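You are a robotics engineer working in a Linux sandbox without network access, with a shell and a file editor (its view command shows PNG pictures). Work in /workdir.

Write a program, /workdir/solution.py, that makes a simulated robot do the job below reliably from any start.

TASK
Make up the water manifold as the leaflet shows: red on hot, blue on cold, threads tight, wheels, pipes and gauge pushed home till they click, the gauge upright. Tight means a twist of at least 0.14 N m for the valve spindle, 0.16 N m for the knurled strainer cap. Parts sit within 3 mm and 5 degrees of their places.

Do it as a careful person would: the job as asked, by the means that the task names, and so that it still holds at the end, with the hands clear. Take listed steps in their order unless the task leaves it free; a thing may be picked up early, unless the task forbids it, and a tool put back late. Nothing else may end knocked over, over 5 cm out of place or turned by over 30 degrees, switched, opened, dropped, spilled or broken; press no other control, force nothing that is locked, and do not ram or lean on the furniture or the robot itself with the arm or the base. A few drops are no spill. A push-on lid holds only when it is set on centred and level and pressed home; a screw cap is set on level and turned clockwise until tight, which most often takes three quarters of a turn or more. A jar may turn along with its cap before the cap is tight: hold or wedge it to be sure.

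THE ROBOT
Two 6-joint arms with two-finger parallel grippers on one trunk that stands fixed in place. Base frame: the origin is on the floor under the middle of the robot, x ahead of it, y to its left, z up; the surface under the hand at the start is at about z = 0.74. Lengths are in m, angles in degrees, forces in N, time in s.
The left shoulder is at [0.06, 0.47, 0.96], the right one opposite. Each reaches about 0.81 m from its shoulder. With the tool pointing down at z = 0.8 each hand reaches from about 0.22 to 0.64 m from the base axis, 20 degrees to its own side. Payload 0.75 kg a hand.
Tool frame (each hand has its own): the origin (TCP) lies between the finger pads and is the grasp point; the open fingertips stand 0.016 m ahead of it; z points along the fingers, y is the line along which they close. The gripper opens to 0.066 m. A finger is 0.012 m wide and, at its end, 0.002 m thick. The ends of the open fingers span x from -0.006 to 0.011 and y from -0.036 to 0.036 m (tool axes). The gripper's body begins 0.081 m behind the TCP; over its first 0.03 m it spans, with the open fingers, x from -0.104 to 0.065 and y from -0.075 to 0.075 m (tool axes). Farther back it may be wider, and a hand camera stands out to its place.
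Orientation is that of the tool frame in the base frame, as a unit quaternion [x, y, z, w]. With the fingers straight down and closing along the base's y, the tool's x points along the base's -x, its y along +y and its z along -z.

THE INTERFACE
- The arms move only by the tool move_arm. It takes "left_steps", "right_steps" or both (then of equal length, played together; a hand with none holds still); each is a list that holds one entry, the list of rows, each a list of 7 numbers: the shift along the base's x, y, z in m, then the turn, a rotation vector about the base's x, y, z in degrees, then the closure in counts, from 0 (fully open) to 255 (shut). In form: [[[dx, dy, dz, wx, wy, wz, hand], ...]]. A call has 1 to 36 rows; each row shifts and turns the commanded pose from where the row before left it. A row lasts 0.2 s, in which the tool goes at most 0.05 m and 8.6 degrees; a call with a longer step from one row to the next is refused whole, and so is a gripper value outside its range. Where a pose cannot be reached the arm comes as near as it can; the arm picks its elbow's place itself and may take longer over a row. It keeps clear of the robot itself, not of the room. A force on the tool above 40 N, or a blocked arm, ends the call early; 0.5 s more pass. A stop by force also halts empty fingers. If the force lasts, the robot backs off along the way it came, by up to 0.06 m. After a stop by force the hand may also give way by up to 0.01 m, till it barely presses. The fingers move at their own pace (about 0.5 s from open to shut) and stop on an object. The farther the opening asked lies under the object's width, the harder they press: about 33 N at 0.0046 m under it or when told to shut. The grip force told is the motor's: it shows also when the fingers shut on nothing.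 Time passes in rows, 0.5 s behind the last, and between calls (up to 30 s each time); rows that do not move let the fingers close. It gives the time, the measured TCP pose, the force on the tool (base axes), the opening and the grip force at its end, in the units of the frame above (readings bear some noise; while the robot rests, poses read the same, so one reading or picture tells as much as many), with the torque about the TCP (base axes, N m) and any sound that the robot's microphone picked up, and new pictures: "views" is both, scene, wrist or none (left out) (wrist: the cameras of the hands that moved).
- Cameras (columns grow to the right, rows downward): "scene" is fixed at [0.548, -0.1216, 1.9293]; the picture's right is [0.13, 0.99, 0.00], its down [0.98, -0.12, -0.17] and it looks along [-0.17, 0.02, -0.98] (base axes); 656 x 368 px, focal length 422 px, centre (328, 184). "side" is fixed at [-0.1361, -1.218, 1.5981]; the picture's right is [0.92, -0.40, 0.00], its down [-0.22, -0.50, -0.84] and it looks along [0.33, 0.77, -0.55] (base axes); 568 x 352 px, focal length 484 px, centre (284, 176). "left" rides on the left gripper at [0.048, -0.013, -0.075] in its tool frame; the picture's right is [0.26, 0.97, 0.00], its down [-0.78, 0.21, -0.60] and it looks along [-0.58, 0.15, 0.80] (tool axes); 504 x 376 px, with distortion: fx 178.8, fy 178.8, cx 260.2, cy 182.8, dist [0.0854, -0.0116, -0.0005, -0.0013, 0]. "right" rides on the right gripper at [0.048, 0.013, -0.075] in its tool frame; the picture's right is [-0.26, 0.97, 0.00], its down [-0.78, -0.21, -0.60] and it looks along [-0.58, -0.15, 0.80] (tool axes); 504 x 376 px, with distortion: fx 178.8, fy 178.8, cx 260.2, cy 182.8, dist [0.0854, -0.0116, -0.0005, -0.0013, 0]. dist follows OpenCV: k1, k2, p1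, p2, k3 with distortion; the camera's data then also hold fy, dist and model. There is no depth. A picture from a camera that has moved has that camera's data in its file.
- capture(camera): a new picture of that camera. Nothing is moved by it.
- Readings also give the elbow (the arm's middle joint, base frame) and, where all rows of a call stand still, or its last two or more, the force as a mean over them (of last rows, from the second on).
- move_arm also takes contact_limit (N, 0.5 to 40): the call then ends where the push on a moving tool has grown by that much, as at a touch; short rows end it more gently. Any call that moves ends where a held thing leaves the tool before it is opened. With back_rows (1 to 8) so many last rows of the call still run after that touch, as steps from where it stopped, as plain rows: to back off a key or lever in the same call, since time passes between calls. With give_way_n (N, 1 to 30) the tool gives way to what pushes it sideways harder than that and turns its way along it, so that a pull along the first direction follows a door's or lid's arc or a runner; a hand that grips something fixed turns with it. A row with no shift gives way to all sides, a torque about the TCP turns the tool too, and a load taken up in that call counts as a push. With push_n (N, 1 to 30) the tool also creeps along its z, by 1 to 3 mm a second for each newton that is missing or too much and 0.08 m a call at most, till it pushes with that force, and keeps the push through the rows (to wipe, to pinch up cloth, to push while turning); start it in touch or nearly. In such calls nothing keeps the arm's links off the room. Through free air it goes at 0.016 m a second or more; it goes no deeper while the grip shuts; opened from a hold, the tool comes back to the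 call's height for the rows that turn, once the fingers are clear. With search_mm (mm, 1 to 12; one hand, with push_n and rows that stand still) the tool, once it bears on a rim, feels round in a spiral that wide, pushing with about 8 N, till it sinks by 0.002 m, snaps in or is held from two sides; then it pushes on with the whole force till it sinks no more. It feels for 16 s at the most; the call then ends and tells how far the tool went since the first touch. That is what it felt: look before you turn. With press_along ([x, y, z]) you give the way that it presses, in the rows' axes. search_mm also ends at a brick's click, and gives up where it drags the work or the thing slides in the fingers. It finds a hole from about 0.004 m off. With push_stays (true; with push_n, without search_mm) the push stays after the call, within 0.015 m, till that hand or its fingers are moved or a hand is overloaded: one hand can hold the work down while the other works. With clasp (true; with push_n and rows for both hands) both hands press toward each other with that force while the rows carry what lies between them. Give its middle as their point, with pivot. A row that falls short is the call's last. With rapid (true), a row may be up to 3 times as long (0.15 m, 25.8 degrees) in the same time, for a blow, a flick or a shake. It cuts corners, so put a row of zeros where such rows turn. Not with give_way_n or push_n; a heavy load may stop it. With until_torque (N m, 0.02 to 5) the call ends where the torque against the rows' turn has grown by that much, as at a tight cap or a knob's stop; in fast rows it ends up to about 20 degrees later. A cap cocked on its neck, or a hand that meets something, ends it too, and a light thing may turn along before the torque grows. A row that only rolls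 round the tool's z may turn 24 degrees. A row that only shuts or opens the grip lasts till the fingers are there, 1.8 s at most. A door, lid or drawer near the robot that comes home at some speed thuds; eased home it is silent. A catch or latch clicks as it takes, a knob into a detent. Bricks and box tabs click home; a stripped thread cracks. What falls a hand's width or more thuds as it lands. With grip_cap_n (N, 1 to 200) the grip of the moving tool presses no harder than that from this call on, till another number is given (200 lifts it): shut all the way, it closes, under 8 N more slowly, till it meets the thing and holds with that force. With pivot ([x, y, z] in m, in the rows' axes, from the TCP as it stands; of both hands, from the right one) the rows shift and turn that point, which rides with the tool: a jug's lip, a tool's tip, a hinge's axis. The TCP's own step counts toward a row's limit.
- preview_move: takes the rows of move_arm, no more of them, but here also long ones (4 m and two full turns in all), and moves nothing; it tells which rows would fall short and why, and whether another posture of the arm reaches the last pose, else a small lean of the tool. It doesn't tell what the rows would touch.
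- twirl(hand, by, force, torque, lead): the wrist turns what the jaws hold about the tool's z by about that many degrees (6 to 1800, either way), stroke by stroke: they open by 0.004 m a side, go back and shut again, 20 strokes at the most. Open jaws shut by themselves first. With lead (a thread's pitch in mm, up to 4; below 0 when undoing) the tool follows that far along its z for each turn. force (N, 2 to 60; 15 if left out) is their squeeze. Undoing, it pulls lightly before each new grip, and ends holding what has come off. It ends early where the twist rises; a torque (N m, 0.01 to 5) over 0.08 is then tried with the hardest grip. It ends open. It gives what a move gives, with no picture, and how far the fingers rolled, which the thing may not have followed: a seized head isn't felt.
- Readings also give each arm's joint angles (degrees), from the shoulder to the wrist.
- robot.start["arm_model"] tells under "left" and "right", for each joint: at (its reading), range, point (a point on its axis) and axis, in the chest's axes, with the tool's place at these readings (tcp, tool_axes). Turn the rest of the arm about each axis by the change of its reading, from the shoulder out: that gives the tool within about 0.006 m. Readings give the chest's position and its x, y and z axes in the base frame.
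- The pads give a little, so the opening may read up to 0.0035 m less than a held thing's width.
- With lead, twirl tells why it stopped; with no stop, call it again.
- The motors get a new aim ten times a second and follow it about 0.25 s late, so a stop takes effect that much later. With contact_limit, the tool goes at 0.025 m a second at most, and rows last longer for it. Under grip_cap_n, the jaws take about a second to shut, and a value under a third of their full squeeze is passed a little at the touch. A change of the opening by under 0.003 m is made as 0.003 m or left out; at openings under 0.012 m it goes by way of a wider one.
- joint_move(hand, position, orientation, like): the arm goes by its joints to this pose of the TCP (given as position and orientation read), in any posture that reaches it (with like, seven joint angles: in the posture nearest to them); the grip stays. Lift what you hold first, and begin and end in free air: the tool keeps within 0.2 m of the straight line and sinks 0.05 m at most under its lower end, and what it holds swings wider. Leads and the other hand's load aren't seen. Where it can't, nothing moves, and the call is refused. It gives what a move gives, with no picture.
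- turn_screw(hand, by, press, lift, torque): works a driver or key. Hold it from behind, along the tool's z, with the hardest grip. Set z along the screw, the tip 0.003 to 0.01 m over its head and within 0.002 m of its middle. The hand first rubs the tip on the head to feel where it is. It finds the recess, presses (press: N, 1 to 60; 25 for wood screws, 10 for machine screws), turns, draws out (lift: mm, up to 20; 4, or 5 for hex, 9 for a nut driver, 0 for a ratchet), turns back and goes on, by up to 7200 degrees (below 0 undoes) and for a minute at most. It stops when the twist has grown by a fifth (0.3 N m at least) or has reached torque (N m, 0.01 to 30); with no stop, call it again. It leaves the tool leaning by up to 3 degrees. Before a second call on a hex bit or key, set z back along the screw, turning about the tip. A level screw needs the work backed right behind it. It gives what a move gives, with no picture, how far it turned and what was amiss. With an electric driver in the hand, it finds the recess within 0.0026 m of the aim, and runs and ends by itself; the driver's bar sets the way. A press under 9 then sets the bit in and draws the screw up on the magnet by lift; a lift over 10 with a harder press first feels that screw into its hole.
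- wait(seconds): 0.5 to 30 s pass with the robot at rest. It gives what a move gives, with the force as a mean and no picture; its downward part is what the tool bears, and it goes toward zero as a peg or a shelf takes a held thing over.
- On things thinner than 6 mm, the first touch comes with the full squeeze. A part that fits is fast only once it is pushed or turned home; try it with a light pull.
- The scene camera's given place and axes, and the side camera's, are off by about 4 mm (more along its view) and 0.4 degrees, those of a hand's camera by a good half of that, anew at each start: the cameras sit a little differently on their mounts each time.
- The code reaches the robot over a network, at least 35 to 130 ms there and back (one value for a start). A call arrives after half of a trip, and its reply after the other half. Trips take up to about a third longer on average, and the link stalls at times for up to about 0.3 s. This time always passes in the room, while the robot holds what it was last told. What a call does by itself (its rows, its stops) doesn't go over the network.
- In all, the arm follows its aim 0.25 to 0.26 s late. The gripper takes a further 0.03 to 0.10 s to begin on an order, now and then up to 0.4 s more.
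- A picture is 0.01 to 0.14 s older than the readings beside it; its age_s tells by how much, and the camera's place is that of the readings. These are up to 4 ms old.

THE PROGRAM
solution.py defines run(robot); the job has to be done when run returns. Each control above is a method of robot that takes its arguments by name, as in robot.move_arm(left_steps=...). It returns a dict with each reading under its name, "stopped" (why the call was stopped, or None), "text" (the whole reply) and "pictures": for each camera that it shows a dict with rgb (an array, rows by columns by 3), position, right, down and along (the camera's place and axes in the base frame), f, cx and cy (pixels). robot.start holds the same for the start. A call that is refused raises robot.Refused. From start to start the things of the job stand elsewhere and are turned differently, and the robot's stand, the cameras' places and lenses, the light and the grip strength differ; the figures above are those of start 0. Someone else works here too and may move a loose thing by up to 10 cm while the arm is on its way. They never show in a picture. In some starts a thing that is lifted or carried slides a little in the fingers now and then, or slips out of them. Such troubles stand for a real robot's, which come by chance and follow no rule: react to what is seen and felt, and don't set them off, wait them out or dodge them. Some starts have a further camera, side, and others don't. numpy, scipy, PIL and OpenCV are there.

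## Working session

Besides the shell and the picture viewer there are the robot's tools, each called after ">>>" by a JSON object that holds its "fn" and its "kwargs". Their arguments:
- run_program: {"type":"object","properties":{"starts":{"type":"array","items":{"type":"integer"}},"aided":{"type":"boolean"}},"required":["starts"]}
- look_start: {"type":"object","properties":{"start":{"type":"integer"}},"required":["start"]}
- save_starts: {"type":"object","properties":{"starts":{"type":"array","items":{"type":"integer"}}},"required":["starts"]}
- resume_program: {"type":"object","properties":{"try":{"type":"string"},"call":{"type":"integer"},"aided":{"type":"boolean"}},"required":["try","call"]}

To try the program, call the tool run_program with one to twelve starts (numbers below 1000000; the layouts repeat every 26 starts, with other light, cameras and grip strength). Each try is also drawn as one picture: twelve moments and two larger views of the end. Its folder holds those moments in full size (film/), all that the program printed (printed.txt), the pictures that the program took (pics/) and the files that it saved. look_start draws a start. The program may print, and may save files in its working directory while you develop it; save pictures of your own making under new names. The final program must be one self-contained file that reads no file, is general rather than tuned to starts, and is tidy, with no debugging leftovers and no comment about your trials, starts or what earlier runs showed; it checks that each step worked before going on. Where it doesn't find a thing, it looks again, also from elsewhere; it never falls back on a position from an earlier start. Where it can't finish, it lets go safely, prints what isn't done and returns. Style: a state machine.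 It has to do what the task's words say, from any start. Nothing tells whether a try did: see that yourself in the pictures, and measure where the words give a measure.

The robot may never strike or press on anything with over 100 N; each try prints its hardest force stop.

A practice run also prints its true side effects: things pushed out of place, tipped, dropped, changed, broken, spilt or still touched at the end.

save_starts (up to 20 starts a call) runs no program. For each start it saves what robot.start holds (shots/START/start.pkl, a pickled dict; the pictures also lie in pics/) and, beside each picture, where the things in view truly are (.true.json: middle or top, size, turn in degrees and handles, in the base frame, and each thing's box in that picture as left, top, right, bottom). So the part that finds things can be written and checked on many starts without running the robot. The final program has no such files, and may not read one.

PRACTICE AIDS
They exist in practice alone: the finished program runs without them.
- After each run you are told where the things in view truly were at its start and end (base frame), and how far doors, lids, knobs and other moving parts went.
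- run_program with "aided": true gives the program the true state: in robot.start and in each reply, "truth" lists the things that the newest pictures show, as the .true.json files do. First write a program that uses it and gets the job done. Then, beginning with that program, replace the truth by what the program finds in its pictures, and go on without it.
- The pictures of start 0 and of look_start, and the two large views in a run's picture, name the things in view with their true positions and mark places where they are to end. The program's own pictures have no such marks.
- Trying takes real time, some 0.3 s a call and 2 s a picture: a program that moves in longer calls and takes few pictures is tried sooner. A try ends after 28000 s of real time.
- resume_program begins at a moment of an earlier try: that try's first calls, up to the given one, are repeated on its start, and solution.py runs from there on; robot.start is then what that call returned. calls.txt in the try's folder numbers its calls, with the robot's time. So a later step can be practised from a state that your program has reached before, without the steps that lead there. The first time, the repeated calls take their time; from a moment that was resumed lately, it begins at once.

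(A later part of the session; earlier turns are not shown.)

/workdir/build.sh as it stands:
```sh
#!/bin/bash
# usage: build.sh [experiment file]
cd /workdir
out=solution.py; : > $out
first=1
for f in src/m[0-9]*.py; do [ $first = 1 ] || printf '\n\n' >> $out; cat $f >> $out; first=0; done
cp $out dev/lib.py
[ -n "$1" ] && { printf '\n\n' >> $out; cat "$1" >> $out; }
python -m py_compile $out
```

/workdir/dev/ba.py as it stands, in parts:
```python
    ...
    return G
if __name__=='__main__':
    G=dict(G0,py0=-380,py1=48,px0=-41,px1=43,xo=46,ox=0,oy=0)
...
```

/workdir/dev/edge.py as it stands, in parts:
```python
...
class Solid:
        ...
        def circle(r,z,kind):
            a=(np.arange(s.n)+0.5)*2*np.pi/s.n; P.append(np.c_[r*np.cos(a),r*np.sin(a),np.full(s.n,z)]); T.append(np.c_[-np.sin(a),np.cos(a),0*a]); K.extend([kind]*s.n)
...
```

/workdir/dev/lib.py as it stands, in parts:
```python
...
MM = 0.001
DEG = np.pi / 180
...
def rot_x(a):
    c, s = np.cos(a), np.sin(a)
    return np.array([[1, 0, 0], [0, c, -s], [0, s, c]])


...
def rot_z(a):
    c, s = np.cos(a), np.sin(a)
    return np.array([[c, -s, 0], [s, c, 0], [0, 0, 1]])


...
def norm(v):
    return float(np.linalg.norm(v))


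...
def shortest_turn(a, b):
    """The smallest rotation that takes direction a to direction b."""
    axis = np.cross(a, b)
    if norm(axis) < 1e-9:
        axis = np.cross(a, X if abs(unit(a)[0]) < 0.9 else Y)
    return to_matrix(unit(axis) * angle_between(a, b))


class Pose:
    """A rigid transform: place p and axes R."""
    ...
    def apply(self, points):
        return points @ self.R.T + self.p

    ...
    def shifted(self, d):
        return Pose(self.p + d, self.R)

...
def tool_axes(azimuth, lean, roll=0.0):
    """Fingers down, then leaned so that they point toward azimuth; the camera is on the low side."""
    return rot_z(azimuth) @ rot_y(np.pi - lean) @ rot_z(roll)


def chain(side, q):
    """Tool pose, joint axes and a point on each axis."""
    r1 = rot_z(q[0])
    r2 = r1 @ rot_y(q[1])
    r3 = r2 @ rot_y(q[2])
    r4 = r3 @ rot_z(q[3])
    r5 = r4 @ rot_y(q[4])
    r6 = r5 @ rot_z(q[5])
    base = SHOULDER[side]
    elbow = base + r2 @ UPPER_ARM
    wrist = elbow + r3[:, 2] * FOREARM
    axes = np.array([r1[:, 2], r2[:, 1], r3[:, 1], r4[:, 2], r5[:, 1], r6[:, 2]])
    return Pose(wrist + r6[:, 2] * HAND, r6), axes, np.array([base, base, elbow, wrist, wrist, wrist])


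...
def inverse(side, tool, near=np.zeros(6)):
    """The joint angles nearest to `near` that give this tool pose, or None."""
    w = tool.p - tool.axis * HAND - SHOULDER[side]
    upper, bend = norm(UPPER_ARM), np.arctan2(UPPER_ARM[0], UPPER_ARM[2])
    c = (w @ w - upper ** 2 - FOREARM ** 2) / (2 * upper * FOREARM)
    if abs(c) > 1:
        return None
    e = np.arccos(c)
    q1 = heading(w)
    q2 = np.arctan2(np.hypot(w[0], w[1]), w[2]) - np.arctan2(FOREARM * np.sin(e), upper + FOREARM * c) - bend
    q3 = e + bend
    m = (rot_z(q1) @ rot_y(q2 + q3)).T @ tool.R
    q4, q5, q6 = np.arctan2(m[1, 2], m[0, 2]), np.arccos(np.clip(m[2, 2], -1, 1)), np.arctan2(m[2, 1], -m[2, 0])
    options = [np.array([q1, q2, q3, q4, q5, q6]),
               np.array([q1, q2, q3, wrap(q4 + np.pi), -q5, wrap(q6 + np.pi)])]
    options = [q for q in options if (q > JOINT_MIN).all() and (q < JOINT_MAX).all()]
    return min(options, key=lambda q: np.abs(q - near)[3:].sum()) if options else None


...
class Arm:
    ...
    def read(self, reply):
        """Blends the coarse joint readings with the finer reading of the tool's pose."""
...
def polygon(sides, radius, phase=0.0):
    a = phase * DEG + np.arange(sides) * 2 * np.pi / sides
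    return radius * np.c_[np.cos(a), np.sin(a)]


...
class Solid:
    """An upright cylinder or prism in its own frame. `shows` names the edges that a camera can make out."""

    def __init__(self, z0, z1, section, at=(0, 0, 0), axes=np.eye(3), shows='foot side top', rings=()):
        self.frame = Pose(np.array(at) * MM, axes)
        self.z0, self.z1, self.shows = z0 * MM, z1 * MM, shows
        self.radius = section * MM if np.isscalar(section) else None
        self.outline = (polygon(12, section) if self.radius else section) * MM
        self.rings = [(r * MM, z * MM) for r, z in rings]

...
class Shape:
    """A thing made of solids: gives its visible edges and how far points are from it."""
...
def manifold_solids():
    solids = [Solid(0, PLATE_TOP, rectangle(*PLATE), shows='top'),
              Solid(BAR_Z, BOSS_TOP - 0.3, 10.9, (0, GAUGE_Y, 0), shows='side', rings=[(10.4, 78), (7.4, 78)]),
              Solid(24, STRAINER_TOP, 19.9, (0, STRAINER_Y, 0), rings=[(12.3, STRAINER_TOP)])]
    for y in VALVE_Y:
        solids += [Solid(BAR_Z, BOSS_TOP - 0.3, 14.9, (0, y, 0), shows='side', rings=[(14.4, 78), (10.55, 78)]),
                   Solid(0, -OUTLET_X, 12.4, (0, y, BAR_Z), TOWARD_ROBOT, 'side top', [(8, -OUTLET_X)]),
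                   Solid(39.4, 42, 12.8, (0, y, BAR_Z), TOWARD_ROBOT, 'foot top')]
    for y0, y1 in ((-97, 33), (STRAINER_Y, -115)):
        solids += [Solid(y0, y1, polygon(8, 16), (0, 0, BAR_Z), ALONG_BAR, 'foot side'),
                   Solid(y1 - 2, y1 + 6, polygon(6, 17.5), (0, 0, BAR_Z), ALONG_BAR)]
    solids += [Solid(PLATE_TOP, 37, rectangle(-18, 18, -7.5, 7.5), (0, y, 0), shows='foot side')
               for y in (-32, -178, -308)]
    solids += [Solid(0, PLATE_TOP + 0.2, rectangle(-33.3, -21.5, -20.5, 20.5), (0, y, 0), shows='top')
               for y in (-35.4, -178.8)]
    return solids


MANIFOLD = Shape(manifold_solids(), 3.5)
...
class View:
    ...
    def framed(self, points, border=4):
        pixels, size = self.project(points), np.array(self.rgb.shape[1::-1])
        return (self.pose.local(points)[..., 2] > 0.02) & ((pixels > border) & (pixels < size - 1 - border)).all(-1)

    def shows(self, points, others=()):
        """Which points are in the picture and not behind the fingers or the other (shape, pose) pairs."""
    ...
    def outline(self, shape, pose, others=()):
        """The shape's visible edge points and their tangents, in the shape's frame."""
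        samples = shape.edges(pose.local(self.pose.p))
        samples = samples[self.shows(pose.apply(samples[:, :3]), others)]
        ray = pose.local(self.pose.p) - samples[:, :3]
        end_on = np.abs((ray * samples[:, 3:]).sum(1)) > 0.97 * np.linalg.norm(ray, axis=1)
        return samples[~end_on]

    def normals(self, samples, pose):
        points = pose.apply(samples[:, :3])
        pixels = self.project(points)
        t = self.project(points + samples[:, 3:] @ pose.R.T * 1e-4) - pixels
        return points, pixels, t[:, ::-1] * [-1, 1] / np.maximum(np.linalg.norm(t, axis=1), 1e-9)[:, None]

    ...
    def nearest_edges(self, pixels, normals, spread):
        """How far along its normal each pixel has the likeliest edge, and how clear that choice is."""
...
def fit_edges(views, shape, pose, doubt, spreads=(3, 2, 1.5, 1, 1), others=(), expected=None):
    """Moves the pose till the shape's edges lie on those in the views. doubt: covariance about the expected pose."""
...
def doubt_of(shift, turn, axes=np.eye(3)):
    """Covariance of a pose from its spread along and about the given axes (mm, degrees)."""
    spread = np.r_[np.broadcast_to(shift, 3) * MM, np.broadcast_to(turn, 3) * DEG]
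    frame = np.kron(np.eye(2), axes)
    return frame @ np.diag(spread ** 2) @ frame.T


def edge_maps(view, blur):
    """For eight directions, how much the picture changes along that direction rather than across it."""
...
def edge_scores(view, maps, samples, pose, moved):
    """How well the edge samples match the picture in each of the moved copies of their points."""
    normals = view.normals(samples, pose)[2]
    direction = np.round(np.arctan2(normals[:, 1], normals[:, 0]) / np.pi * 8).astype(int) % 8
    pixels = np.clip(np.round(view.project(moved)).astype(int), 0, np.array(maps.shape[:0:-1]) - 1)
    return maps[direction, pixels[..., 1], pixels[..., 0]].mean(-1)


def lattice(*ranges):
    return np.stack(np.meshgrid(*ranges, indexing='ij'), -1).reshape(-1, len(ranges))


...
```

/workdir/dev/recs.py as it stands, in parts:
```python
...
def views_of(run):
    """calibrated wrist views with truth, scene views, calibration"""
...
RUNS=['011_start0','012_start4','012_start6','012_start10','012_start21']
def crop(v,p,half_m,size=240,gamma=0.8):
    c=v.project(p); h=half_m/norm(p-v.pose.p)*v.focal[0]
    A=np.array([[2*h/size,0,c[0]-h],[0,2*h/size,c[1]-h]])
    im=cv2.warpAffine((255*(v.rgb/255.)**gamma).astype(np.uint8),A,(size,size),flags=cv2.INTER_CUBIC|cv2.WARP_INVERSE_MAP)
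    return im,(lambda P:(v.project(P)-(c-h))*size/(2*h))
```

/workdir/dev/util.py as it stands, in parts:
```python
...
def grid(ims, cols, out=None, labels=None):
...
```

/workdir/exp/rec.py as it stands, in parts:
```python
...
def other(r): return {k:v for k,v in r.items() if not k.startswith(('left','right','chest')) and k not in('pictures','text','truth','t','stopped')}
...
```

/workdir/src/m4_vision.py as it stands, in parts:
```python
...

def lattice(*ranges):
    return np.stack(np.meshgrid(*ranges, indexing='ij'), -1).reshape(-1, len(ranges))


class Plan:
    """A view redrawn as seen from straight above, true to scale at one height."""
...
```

View /workdir/v/a.png

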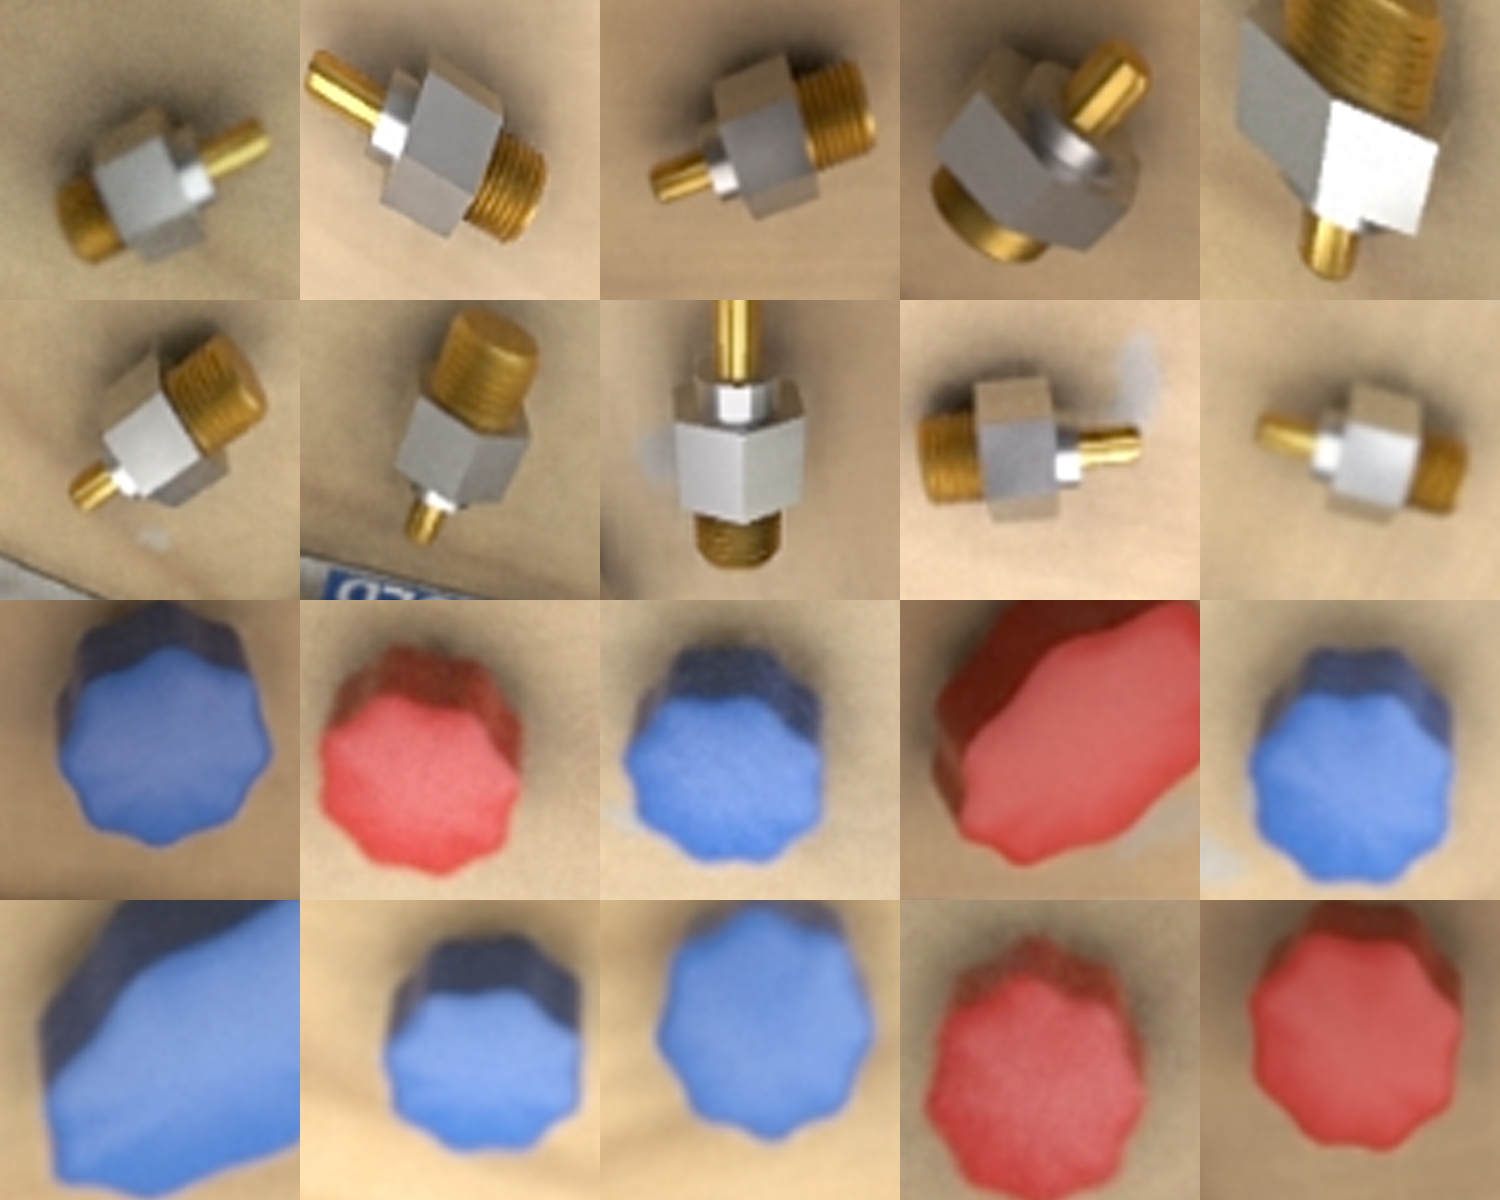

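View /workdir/v/b.png

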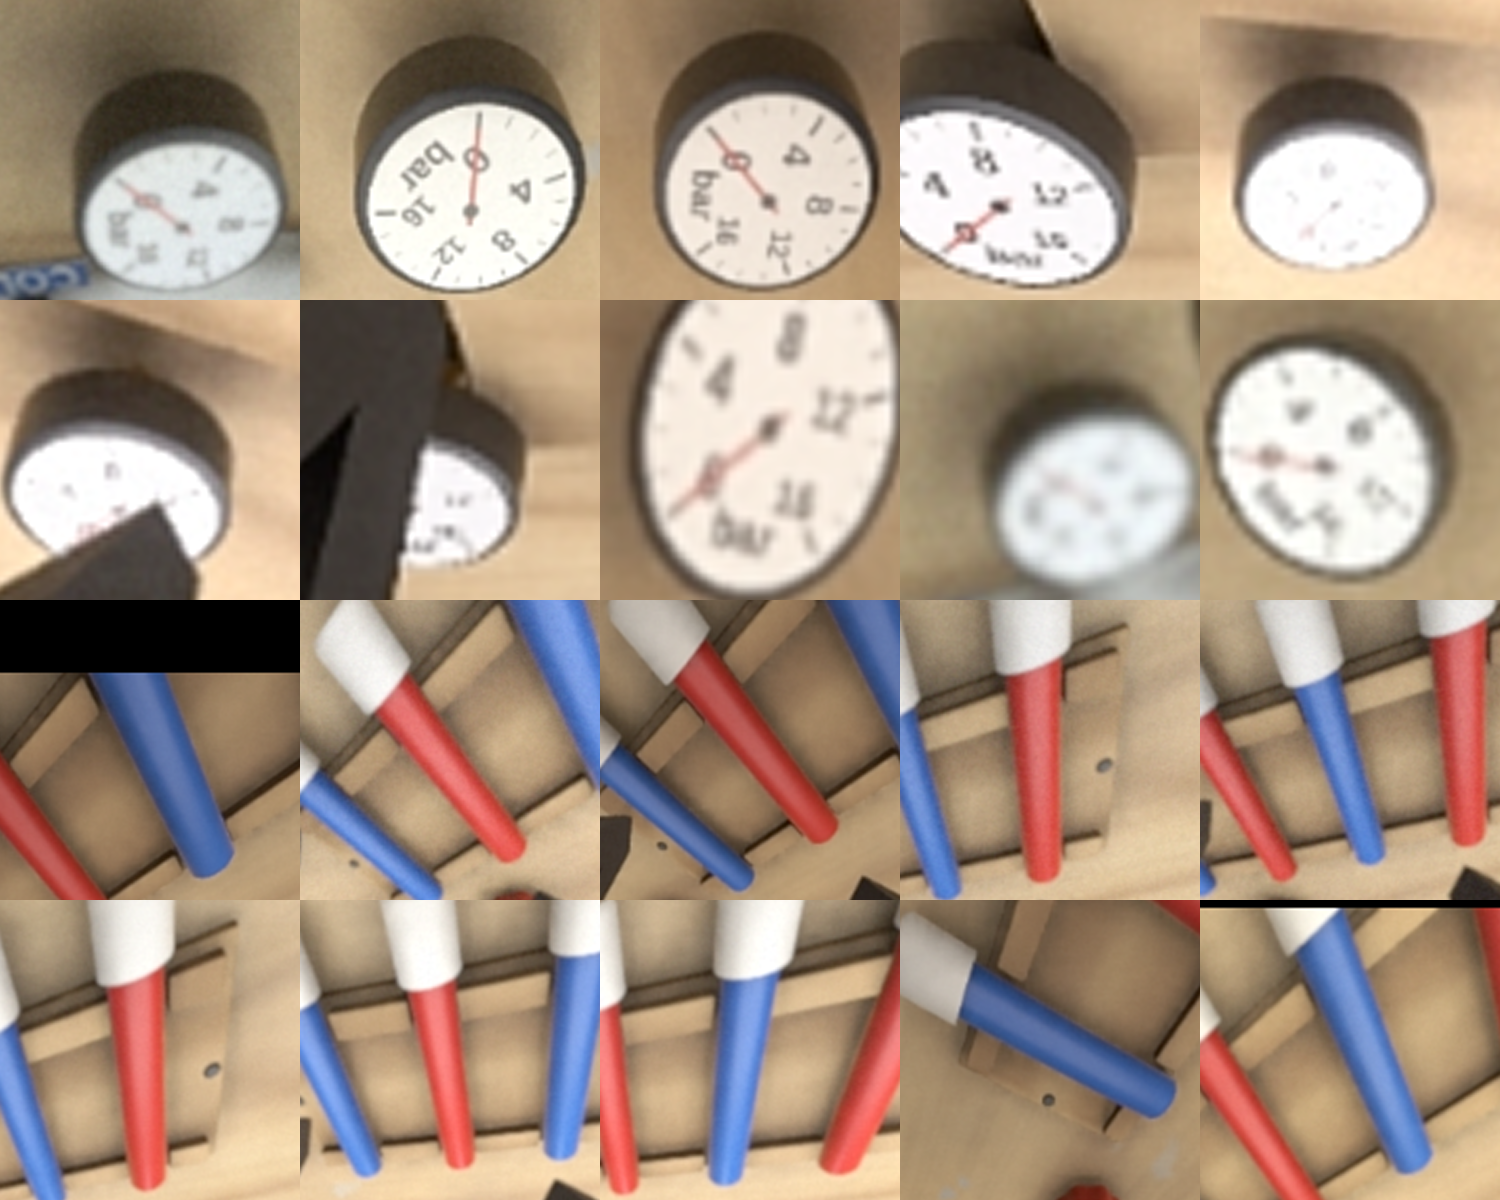

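View /workdir/v/c.png

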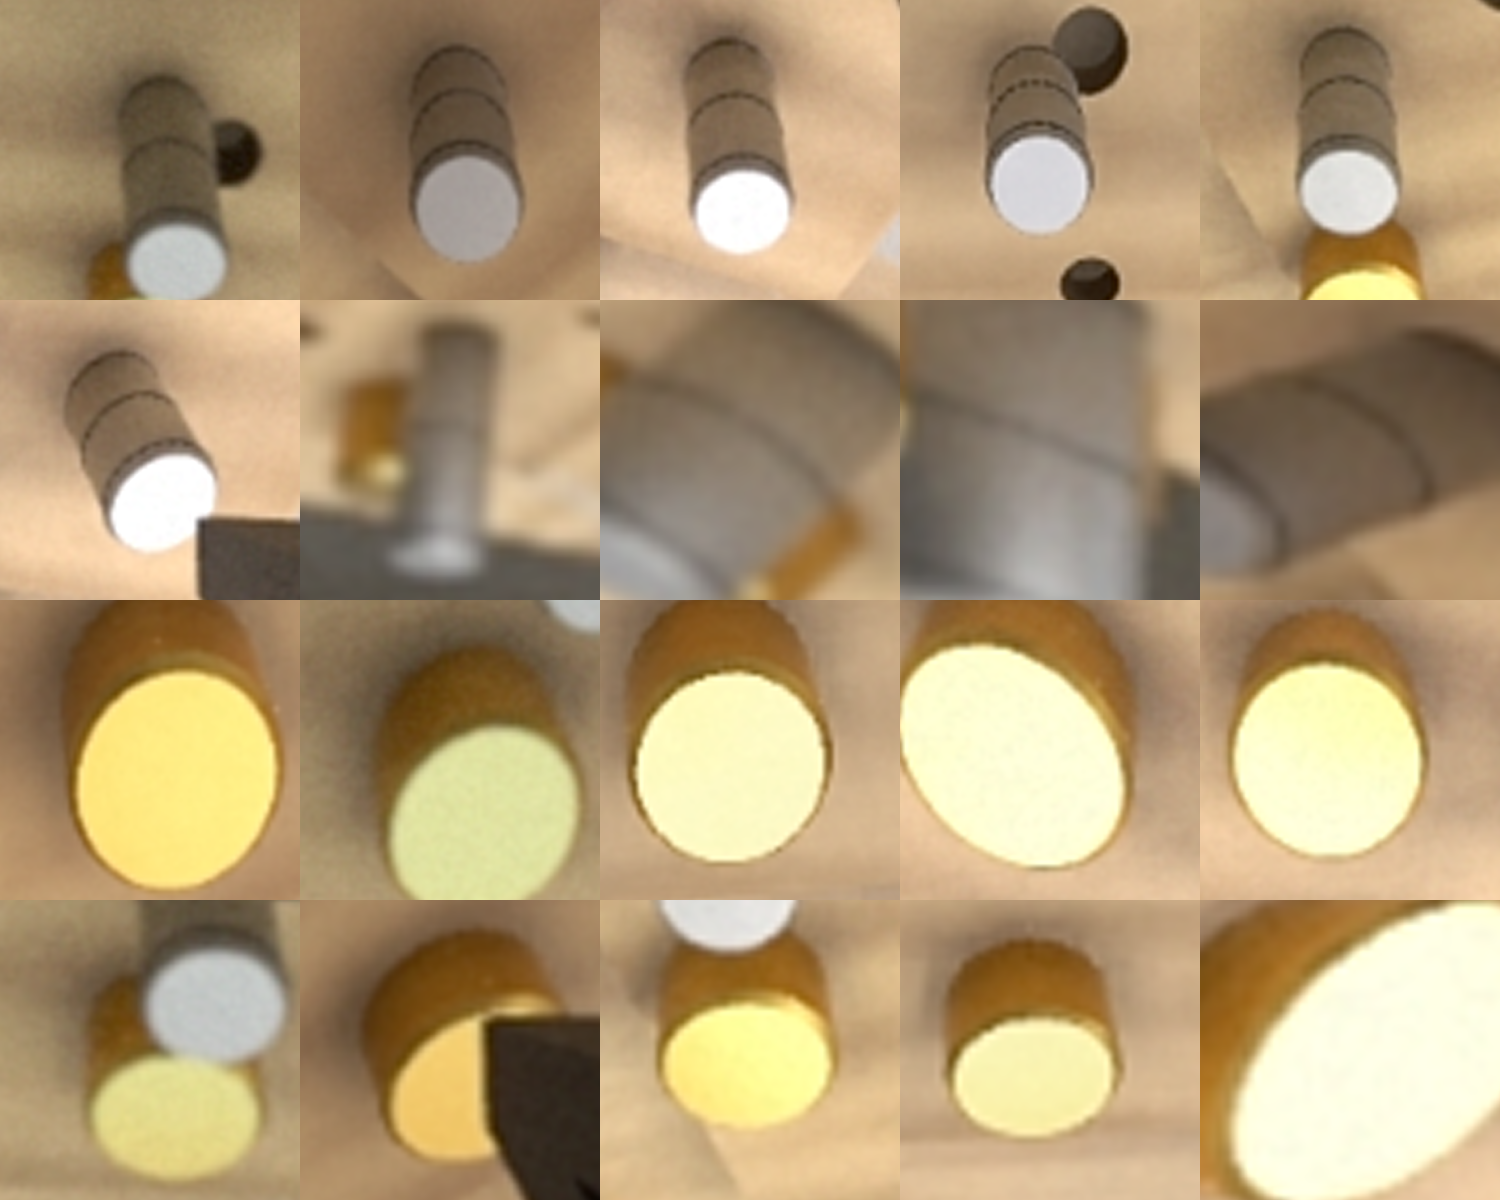

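```bash
cd /workdir/dev; cat > dims.py <<'E'
from recs import *
import sys
D={r:views_of(r) for r in RUNS}
def lobes(r0,r1):
    a=np.arange(16)*np.pi/8; r=np.where(np.arange(16)%2==0,r1,r0); return np.c_[r*np.cos(a),r*np.sin(a)]
def spindle(d): return Shape([Solid(0.8,d['z1'],d['rt'],shows='foot side'),Solid(d['z1'],d['z2'],polygon(6,d['rh'])),Solid(d['z2'],d['z3'],d['rc'],shows='side top'),Solid(d['z3'],45.5,d['rs'],shows='side top')],1.5)
def wheel(d): return Shape([Solid(d['z0'],d['z1'],polygon(8,d['r'],d['ph']),shows='foot top')],1.5)
def gauge(d): return Shape([Solid(d['z0'],d['z1'],d['r'],rings=[(d['ri'],d['z1'])]),Solid(0,d['z0'],6.5,shows='')],2)
def mesh(d): return Shape([Solid(0,d['z0'],d['r'],shows='foot side',rings=[(d['r']+.1,d['zm'])]),Solid(d['z0'],55,d['rl'],shows='top')],1.5)
def cap(d): return Shape([Solid(0,d['z1'],d['r'],shows='foot side',rings=[(d['ri'],26)])],2)
def pipe(d): return Shape([Solid(0,d['z0'],d['r'],shows='foot side'),Solid(d['z0'],106,d['rc'])],3)
S={'spindle':(spindle,dict(z1=12.5,z2=27,z3=32,rt=8.7,rh=13.86,rc=7,rs=3.7)),'wheel':(wheel,dict(z0=2,z1=22,r=18.5,ph=0)),'gauge':(gauge,dict(z0=24,z1=46,r=25,ri=22.5)),
   'mesh':(mesh,dict(z0=52,r=10.5,zm=27,rl=11.5)),'cap':(cap,dict(z1=24.5,r=20,ri=18.5)),'pipe':(pipe,dict(z0=76,r=8,rc=10.5))}
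def truth_pose(t):
    c=np.array(t['centre']); y=t['yaw']*DEG; h=t['size'][2]
    if t['tilt']>80: R=rot_z(y)@rot_x(np.pi/2)
    else: R=rot_z(y)
    return Pose(c-R[:,2]*h/2,R)
def cases(name,dmax=0.24,n=30):
    c=[]
    for r,(vs,sc,cal) in D.items():
        for v in vs:
            for t in v.truth:
                p=np.array(t['centre'])
                if name in t['name'] and v.shows(p[None],[(MANIFOLD,cal.manifold)])[0] and v.framed(p[None],40)[0] and norm(p-v.pose.p)<dmax: c.append((norm(p-v.pose.p),v,t))
    c.sort(key=lambda a:a[0]); return c[:n]
if __name__=='__main__':
  for name in sys.argv[1:]:
    f,d=S[name]; cs=cases(name,0.24 if name in('spindle','wheel','pipe') else 0.3,20); sh=f(d)
    doubt=doubt_of([3,3,0.7],[0.5,0.5,3])
    poses=[]
    for _,v,t in cs:
        P0=truth_pose(t); maps=edge_maps(v,1.0); sm=v.outline(sh,P0); shifts=lattice(np.arange(-6,6.1,1),np.arange(-6,6.1,1),[0])*MM
        P0=P0.shifted(shifts[edge_scores(v,maps,sm,P0,P0.apply(sm[:,:3])+shifts[:,None]).argmax()]); poses.append(P0)
    def score(d,keep=False):
        sh=f(d); tot=[]
        for i,(_,v,t) in enumerate(cs):
            fit=fit_edges([v],sh,poses[i],doubt,(1.5,1,1),expected=Pose(np.r_[poses[i].p[:2],truth_pose(t).p[2]],truth_pose(t).R))
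            if keep: poses[i]=fit.pose
            sm=v.outline(sh,fit.pose)
            if len(sm)<12: continue
            _,px,nn=v.normals(sm,fit.pose); g,w=v.nearest_edges(px,nn,1); tot.append(np.mean(w*np.exp(-0.5*(g/0.45)**2)))
        return np.mean(tot)
    for it in range(2):
        score(d,True)
        for k in d:
            steps=np.array([-2,-1,-.5,0,.5,1,2])*(1 if k[0]=='z' else 0.5 if k[0]=='r' else 10)*(1.5 if it==0 else 0.6)
            sc=[score({**d,k:d[k]+s}) for s in steps]; d[k]=round(d[k]+steps[np.argmax(sc)],2)
            if it==1: print('  ',k,d[k],np.round(sc,3))
    print(name,d,round(score(d,True),3)); print('   offs',np.round(np.mean([p.p-truth_pose(t).p for p,(_,v,t) in zip(poses,cs)],0)*1000,1),np.round(np.std([p.p-truth_pose(t).p for p,(_,v,t) in zip(poses,cs)],0)*1000,1))
    ims=[]
    for i,(_,v,t) in enumerate(cs[:5]):
        im,pr=crop(v,np.array(t['centre']),max(t['size'])*0.75,300); 
        for u in pr(poses[i].apply(v.outline(f(d),poses[i])[:,:3])): cv2.circle(im,tuple(np.round(u*8).astype(int).tolist()),9,(0,255,0),-1,cv2.LINE_AA,3)
        ims.append(Image.fromarray(im))
    grid(ims,5).save(f'../v/d_{name}.png')
E
(python dims.py spindle gauge mesh > d1.txt 2>&1 &) ; python dims.py wheel cap pipe; sleep 15; cat d1.txt; python -c "
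from dv import *
grid([Image.open(f'../v/d_{n}.png') for n in ('spindle','wheel','gauge','mesh','cap','pipe')],1).resize((1250,1500)).save('../v/a.png')"
```

```text
   z0 6.2 [0.41 0.42 0.44 0.46 0.48 0.5  0.54]
   z1 19.3 [0.58 0.58 0.56 0.54 0.5  0.47 0.4 ]
   r 18.95 [0.58 0.63 0.62 0.58 0.53 0.48 0.38]
   ph -21.0 [0.66 0.68 0.66 0.63 0.57 0.49 0.33]
wheel {'z0': np.float64(6.2), 'z1': np.float64(19.3), 'r': np.float64(18.95), 'ph': np.float64(-21.0)} 0.681
   offs [-1.   0.7  0.1] [3.3 4.3 0.1]
   z1 24.05 [0.76 0.76 0.76 0.76 0.76 0.76 0.7 ]
   r 19.62 [0.66 0.74 0.76 0.76 0.74 0.71 0.62]
   ri 18.12 [0.56 0.68 0.73 0.76 0.76 0.73 0.61]
cap {'z1': np.float64(24.05), 'r': np.float64(19.62), 'ri': np.float64(18.12)} 0.761
   offs [ 0.6 -0.2  0. ] [4.6 4.4 0.1]
   z0 77.35 [0.57 0.57 0.57 0.58 0.58 0.58 0.57]
   r 7.47 [0.44 0.56 0.59 0.58 0.54 0.49 0.4 ]
   rc 10.5 [0.5  0.55 0.58 0.59 0.59 0.56 0.52]
pipe {'z0': np.float64(77.35), 'r': np.float64(7.47), 'rc': np.float64(10.5)} 0.593
   offs [-2.5  0.   0. ] [1.8 4.4 0.1]
   z1 12.05 [0.36 0.36 0.38 0.39 0.39 0.39 0.38]
   z2 27.3 [0.37 0.37 0.38 0.39 0.4  0.4  0.37]
   z3 32.45 [0.38 0.4  0.4  0.4  0.39 0.38 0.38]
   rt 8.85 [0.38 0.39 0.4  0.4  0.4  0.4  0.4 ]
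   rh 15.06 [0.41 0.41 0.41 0.4  0.4  0.4  0.38]
   rc 7.75 [0.4  0.41 0.41 0.41 0.41 0.41 0.41]
   rs 3.4 [0.41 0.41 0.41 0.41 0.41 0.41 0.4 ]
spindle {'z1': np.float64(12.05), 'z2': np.float64(27.3), 'z3': np.float64(32.45), 'rt': np.float64(8.85), 'rh': np.float64(15.06), 'rc': np.float64(7.75), 'rs': np.float64(3.4)} 0.414
   offs [-0.1 -0.6 -0. ] [2.8 3.8 0.2]
   z0 26.4 [0.64 0.65 0.64 0.64 0.63 0.62 0.59]
   z1 44.95 [0.62 0.64 0.65 0.65 0.64 0.62 0.56]
   r 24.85 [0.59 0.65 0.66 0.65 0.62 0.6  0.52]
   ri 22.35 [0.6  0.65 0.66 0.66 0.64 0.62 0.58]
gauge {'z0': np.float64(26.4), 'z1': np.float64(44.95), 'r': np.float64(24.85), 'ri': np.float64(22.35)} 0.655
   offs [-0.9 -1.6  0. ] [2.5 3.9 0.2]
   z0 50.05 [0.56 0.56 0.56 0.56 0.56 0.55 0.55]
   r 11.55 [0.46 0.52 0.54 0.56 0.57 0.57 0.56]
   zm 28.95 [0.6  0.58 0.57 0.57 0.58 0.6  0.61]
   rl 10.45 [0.58 0.63 0.62 0.61 0.57 0.56 0.54]
mesh {'z0': np.float64(50.05), 'r': np.float64(11.55), 'zm': np.float64(28.95), 'rl': np.float64(10.45)} 0.626
   offs [ 0.4 -0.4 -0.1] [4.7 3.6 0.1]
```

View /workdir/v/a.png

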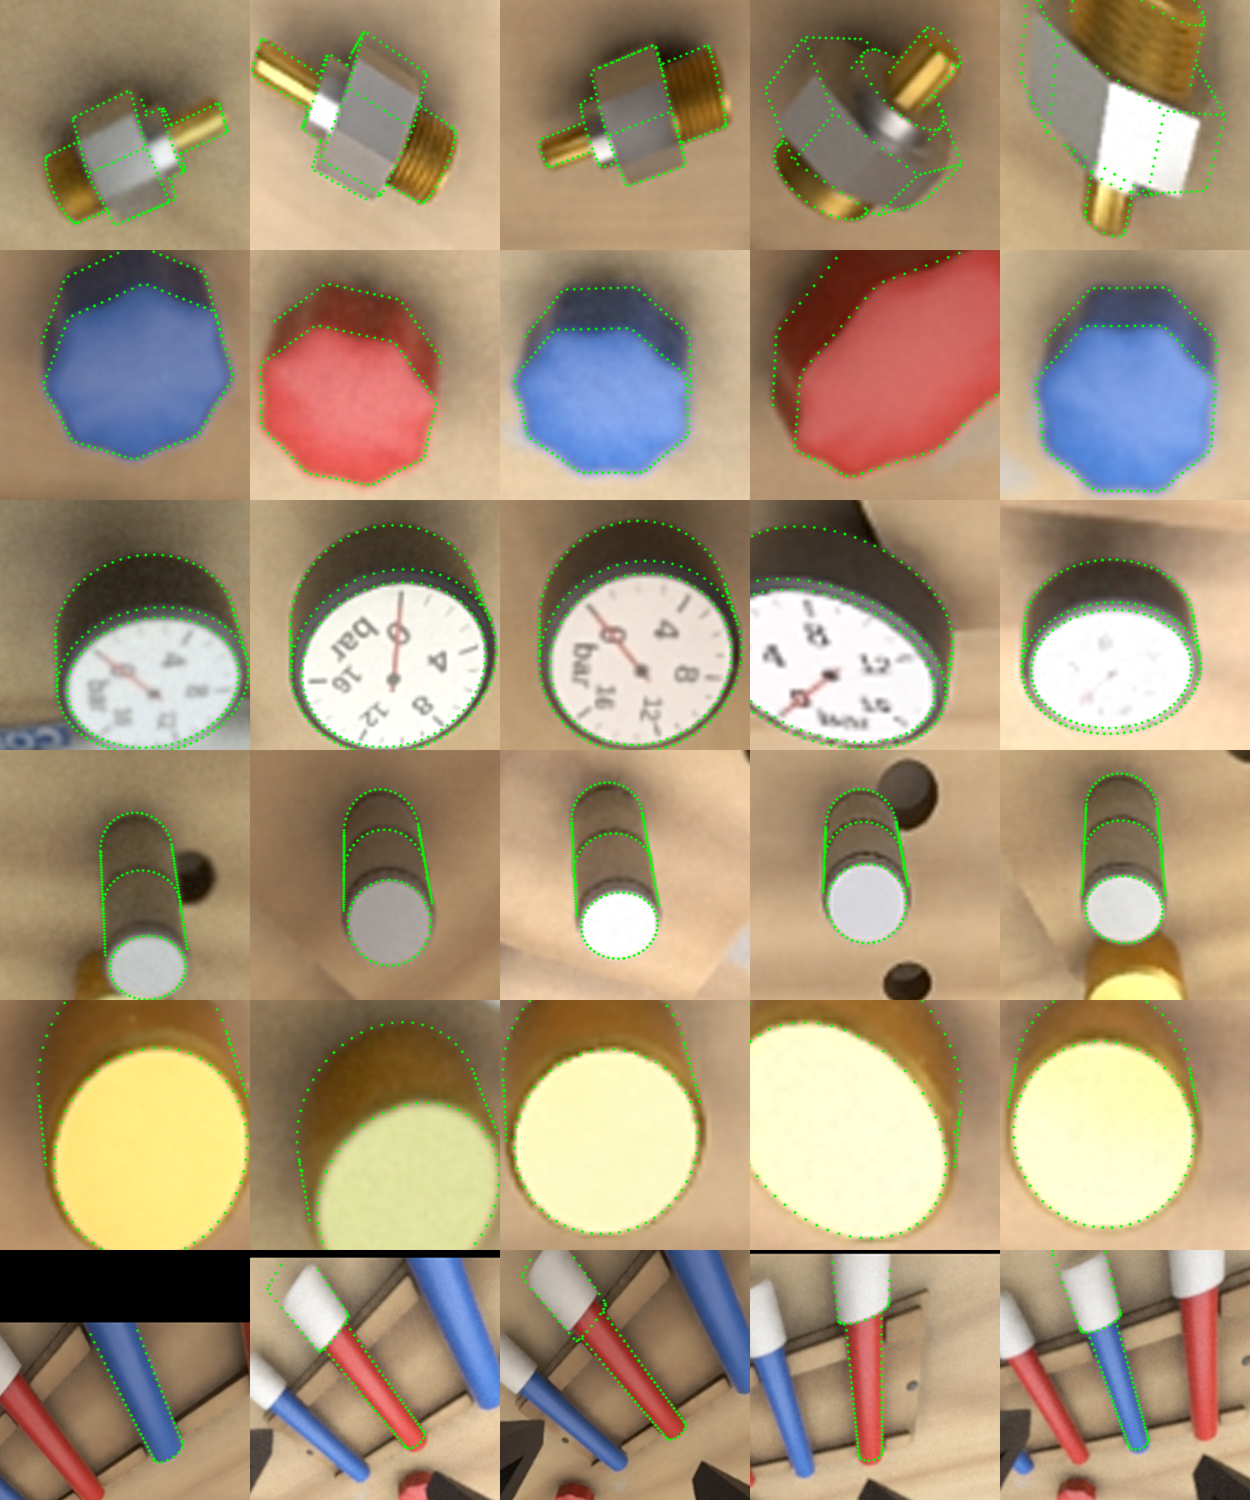

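```bash
cd /workdir/dev; sed -i 's/if t\[.tilt.\]>80: R=rot_z(y)@rot_x(np.pi\/2)/if t["tilt"]>80: R=rot_z(y)@rot_x(np.pi\/2)@rot_z(np.pi\/6)/; s/polygon(6,d\[.rh.\])/polygon(6,d["rh"],30)/' dims.py; sed -i 's/@rot_z(np.pi\/6)//' dims.py; sed -i 's/polygon(6,d\["rh"\],30)/polygon(6,d["rh"],0)/' dims.py; grep -n "tilt\|def spindle" dims.py; python - <<'E'
import numpy as np
from dv import *
print(rot_x(np.pi/2)@np.array([0,0,1.]), rot_x(np.pi/2)@np.array([1.,0,0]))
E
sed -i 's/polygon(6,d\["rh"\],0)/polygon(6,d["rh"],30)/; s/dict(z0=2,z1=22,r=18.5,ph=0)/dict(z0=7,z1=19,r=18.7,ph=22.5)/' dims.py
(python dims.py spindle > d1.txt 2>&1 &) ; python dims.py wheel; sleep 25; cat d1.txt; python -c "
from dv import *
grid([Image.open(f'../v/d_{n}.png') for n in ('spindle','wheel')],1).save('../v/a.png')"
```

```text
6:def spindle(d): return Shape([Solid(0.8,d['z1'],d['rt'],shows='foot side'),Solid(d['z1'],d['z2'],polygon(6,d["rh"],0)),Solid(d['z2'],d['z3'],d['rc'],shows='side top'),Solid(d['z3'],45.5,d['rs'],shows='side top')],1.5)
16:    if t["tilt"]>80: R=rot_z(y)@rot_x(np.pi/2)
[ 0. -1.  0.] [1. 0. 0.]
   z0 4.6 [0.6  0.66 0.69 0.71 0.72 0.72 0.69]
   z1 19.3 [0.58 0.67 0.7  0.72 0.72 0.71 0.65]
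   r 18.85 [0.51 0.63 0.68 0.72 0.73 0.72 0.62]
   ph 22.5 [0.54 0.7  0.72 0.73 0.73 0.7  0.57]
wheel {'z0': np.float64(4.6), 'z1': np.float64(19.3), 'r': np.float64(18.85), 'ph': np.float64(22.5)} 0.735
   offs [-0.7  0.6 -0.1] [3.4 4.4 0.2]
   z1 11.75 [0.5  0.54 0.57 0.58 0.57 0.55 0.5 ]
   z2 27.0 [0.49 0.54 0.57 0.58 0.57 0.55 0.5 ]
   z3 32.0 [0.54 0.55 0.57 0.58 0.58 0.57 0.54]
   rt 8.85 [0.55 0.56 0.58 0.58 0.58 0.58 0.56]
   rh 13.71 [0.53 0.57 0.59 0.58 0.57 0.54 0.49]
   rc 7.75 [0.57 0.58 0.58 0.59 0.58 0.58 0.57]
   rs 3.1 [0.58 0.58 0.58 0.59 0.59 0.58 0.58]
spindle {'z1': np.float64(11.75), 'z2': np.float64(27.0), 'z3': np.float64(32.0), 'rt': np.float64(8.85), 'rh': np.float64(13.71), 'rc': np.float64(7.75), 'rs': np.float64(3.1)} 0.587
   offs [ 0.4 -0.7  0.1] [2.2 3.4 0.1]
```

View /workdir/v/a.png

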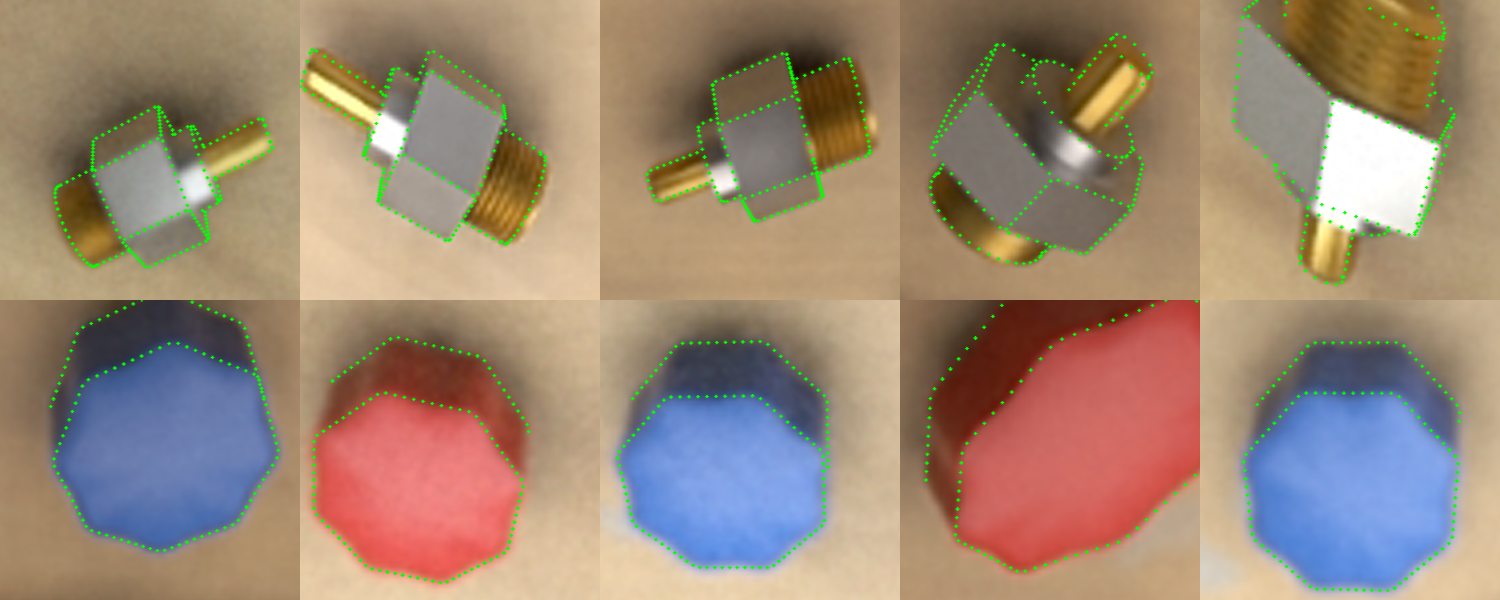

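```bash
cd /workdir; cat > src/m1_kin.py <<'E'
# ---------------------------------------------------------------- geometry and kinematics

MM = 0.001
DEG = np.pi / 180
X, Y, Z = np.eye(3)
SIDES = ('left', 'right')
READING_SIGN = {'left': np.array([-1., 1, 1, -1, 1, -1]), 'right': np.ones(6)}
SHOULDER = {'left': np.array([0.06, 0.47, 0.96]), 'right': np.array([0.06, -0.47, 0.96])}
JOINT_MIN = np.radians([-175, -104, 2, -175, -105, -175])
JOINT_MAX = np.radians([175, 70, 178, 175, 126, 175])
UPPER_ARM = np.array([0.05955, 0, 0.3])
FOREARM = 0.3
HAND = 0.1997
MAX_OPENING = 0.066


def rot(axis, angle):
    """Rotation matrices about a coordinate axis, one for each angle."""
    i, j = (axis + 1) % 3, (axis + 2) % 3
    m = np.zeros(np.shape(angle) + (3, 3))
    m[..., axis, axis] = 1
    m[..., i, i] = m[..., j, j] = np.cos(angle)
    m[..., j, i] = np.sin(angle)
    m[..., i, j] = -m[..., j, i]
    return m


def rot_x(angle):
    return rot(0, angle)


def rot_y(angle):
    return rot(1, angle)


def rot_z(angle):
    return rot(2, angle)


def to_matrix(vector):
    return cv2.Rodrigues(np.asarray(vector, float))[0]


def to_vector(matrix):
    return Rotation.from_matrix(matrix).as_rotvec()


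def norm(v):
    return float(np.linalg.norm(v))


def unit(v):
    return np.asarray(v, float) / np.maximum(np.linalg.norm(v, axis=-1, keepdims=True), 1e-12)


def wrap(a, period=2 * np.pi):
    return (a + period / 2) % period - period / 2


def angle_between(a, b):
    return np.arccos(np.clip((unit(a) * unit(b)).sum(-1), -1, 1))


def heading(v):
    return np.arctan2(v[..., 1], v[..., 0])


def shortest_turn(a, b):
    """The smallest rotation that takes direction a to direction b."""
    axis = np.cross(a, b)
    if norm(axis) < 1e-9:
        axis = np.cross(a, X if abs(unit(a)[0]) < 0.9 else Y)
    return to_matrix(unit(axis) * angle_between(a, b))


def lattice(*ranges):
    return np.stack(np.meshgrid(*ranges, indexing='ij'), -1).reshape(-1, len(ranges))


class Pose:
    """A rigid transform, or an array of them: place p and axes R."""

    def __init__(self, p=(0., 0., 0.), R=np.eye(3)):
        self.p, self.R = np.asarray(p, float), R
        if self.p.shape != R.shape[:-1]:
            shape = np.broadcast_shapes(self.p.shape, R.shape[:-1])
            self.p, self.R = np.broadcast_to(self.p, shape), np.broadcast_to(R, shape + (3,))

    def __matmul__(self, other):
        return Pose(self.p + (self.R @ other.p[..., None])[..., 0], self.R @ other.R)

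    def __getitem__(self, index):
        return Pose(self.p[index], self.R[index])

    def inv(self):
        return Pose(-(self.p[..., None, :] @ self.R)[..., 0, :], self.R.swapaxes(-1, -2))

    def apply(self, points):
        return points @ self.R.swapaxes(-1, -2) + (self.p if self.p.ndim == 1 else self.p[..., None, :])

    def local(self, points):
        return (points - self.p) @ self.R

    def shifted(self, d):
        return Pose(self.p + d, self.R)

    def turned(self, turn, about):
        return Pose(about, turn) @ self.shifted(-about)

    def toward(self, other, t):
        return Pose(self.p + t * (other.p - self.p), to_matrix(t * to_vector(other.R @ self.R.T)) @ self.R)

    @property
    def axis(self):
        return self.R[..., 2]


def stack(poses, axis=0):
    return Pose(np.stack([pose.p for pose in poses], axis), np.stack([pose.R for pose in poses], axis))


def tool_axes(azimuth, lean, roll=0.0):
    """Fingers down, then leaned so that they point toward azimuth; the camera is on the low side."""
    return rot_z(azimuth) @ rot_y(np.pi - lean) @ rot_z(roll)


def chain(side, q):
    """Tool pose, joint axes and a point on each axis."""
    r1 = rot_z(q[..., 0])
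    r2 = r1 @ rot_y(q[..., 1])
    r3 = r2 @ rot_y(q[..., 2])
    r4 = r3 @ rot_z(q[..., 3])
    r5 = r4 @ rot_y(q[..., 4])
    r6 = r5 @ rot_z(q[..., 5])
    elbow = SHOULDER[side] + r2 @ UPPER_ARM
    base, wrist = np.broadcast_to(SHOULDER[side], elbow.shape), elbow + r3[..., 2] * FOREARM
    axes = np.stack([r1[..., 2], r2[..., 1], r3[..., 1], r4[..., 2], r5[..., 1], r6[..., 2]], -2)
    return Pose(wrist + r6[..., 2] * HAND, r6), axes, np.stack([base, base, elbow, wrist, wrist, wrist], -2)


def forward(side, q):
    return chain(side, q)[0]


def jacobian(side, q, point=None):
    tool, axes, points = chain(side, q)
    return np.vstack([np.cross(axes, (tool.p if point is None else point) - points).T, axes.T])


def postures(side, tool):
    """The joint angles that give each tool pose, with the wrist bent one way and the other; NaN where none do."""
    w = tool.p - tool.axis * HAND - SHOULDER[side]
    upper, bend = norm(UPPER_ARM), np.arctan2(UPPER_ARM[0], UPPER_ARM[2])
    c = ((w * w).sum(-1) - upper ** 2 - FOREARM ** 2) / (2 * upper * FOREARM)
    e = np.arccos(np.clip(c, -1, 1))
    q1, q3 = heading(w), e + bend
    q2 = np.arctan2(np.hypot(w[..., 0], w[..., 1]), w[..., 2]) - bend
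    q2 = q2 - np.arctan2(FOREARM * np.sin(e), upper + FOREARM * c)
    m = rot_y(-q2 - q3) @ rot_z(-q1) @ tool.R
    q4, q5, q6 = heading(m[..., 2]), np.arccos(np.clip(m[..., 2, 2], -1, 1)), np.arctan2(m[..., 2, 1], -m[..., 2, 0])
    q = np.stack([np.stack([q1, q2, q3, q4, q5, q6], -1),
                  np.stack([q1, q2, q3, wrap(q4 + np.pi), -q5, wrap(q6 + np.pi)], -1)], -2)
    q[~(((q > JOINT_MIN) & (q < JOINT_MAX)).all(-1) & (np.abs(c) < 1)[..., None])] = np.nan
    return q


def inverse(side, tool, near):
    """The joint angles nearest to `near` that give this tool pose, or None."""
    options = [q for q in postures(side, tool) if not np.isnan(q[0])]
    return min(options, key=lambda q: np.abs(q - near)[3:].sum()) if options else None
E
python - <<'E'
import re
s=open('/workdir/src/m4_vision.py').read()
s=s.replace('''def lattice(*ranges):
    return np.stack(np.meshgrid(*ranges, indexing='ij'), -1).reshape(-1, len(ranges))


''','')
open('/workdir/src/m4_vision.py','w').write(s)
E
./build.sh; cd dev; cat runs 2>/dev/null; sed -n 1,12p ../runs/012_start4/calls.txt; python - <<'E'
from recs import *
vs,sc,cal=views_of('012_start4')
import time
q=np.random.uniform(-1,1,(1000,6)); q[:,2]=np.abs(q[:,2])+.3
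t=time.time(); T=forward('left',q); Q=postures('left',T); print(time.time()-t, np.nanmin(np.abs(Q-q[:,None]).max(-1),1)[:8])
t=time.time()
for i in range(100): forward('left',q[i])
print((time.time()-t)/100)
print([t for t in sc[0].truth if 'leaf' in t['name'] or 'rack' in t['name'] or 'board' in t['name']], {t['name'] for t in sc[0].truth})
E
```

```text
1 1.8 s joint_move
2 4.4 s joint_move
3 4.5 s capture
4 8.1 s move_arm
5 8.2 s capture
6 10.4 s move_arm
7 10.5 s capture
8 14.2 s move_arm
9 14.3 s capture
10 18.4 s move_arm
11 18.5 s capture
12 21.6 s move_arm
0.0011827945709228516 [0.    nan 3.14 0.   0.   0.   0.   0.  ]
4.083871841430664e-05
[] {'mesh strainer', 'valve spindle', 'knurled strainer cap', 'pressure gauge', 'blue handwheel', 'blue pipe tail', 'red pipe tail', 'red handwheel'}<stdin>:5: RuntimeWarning: All-NaN slice encountered
```

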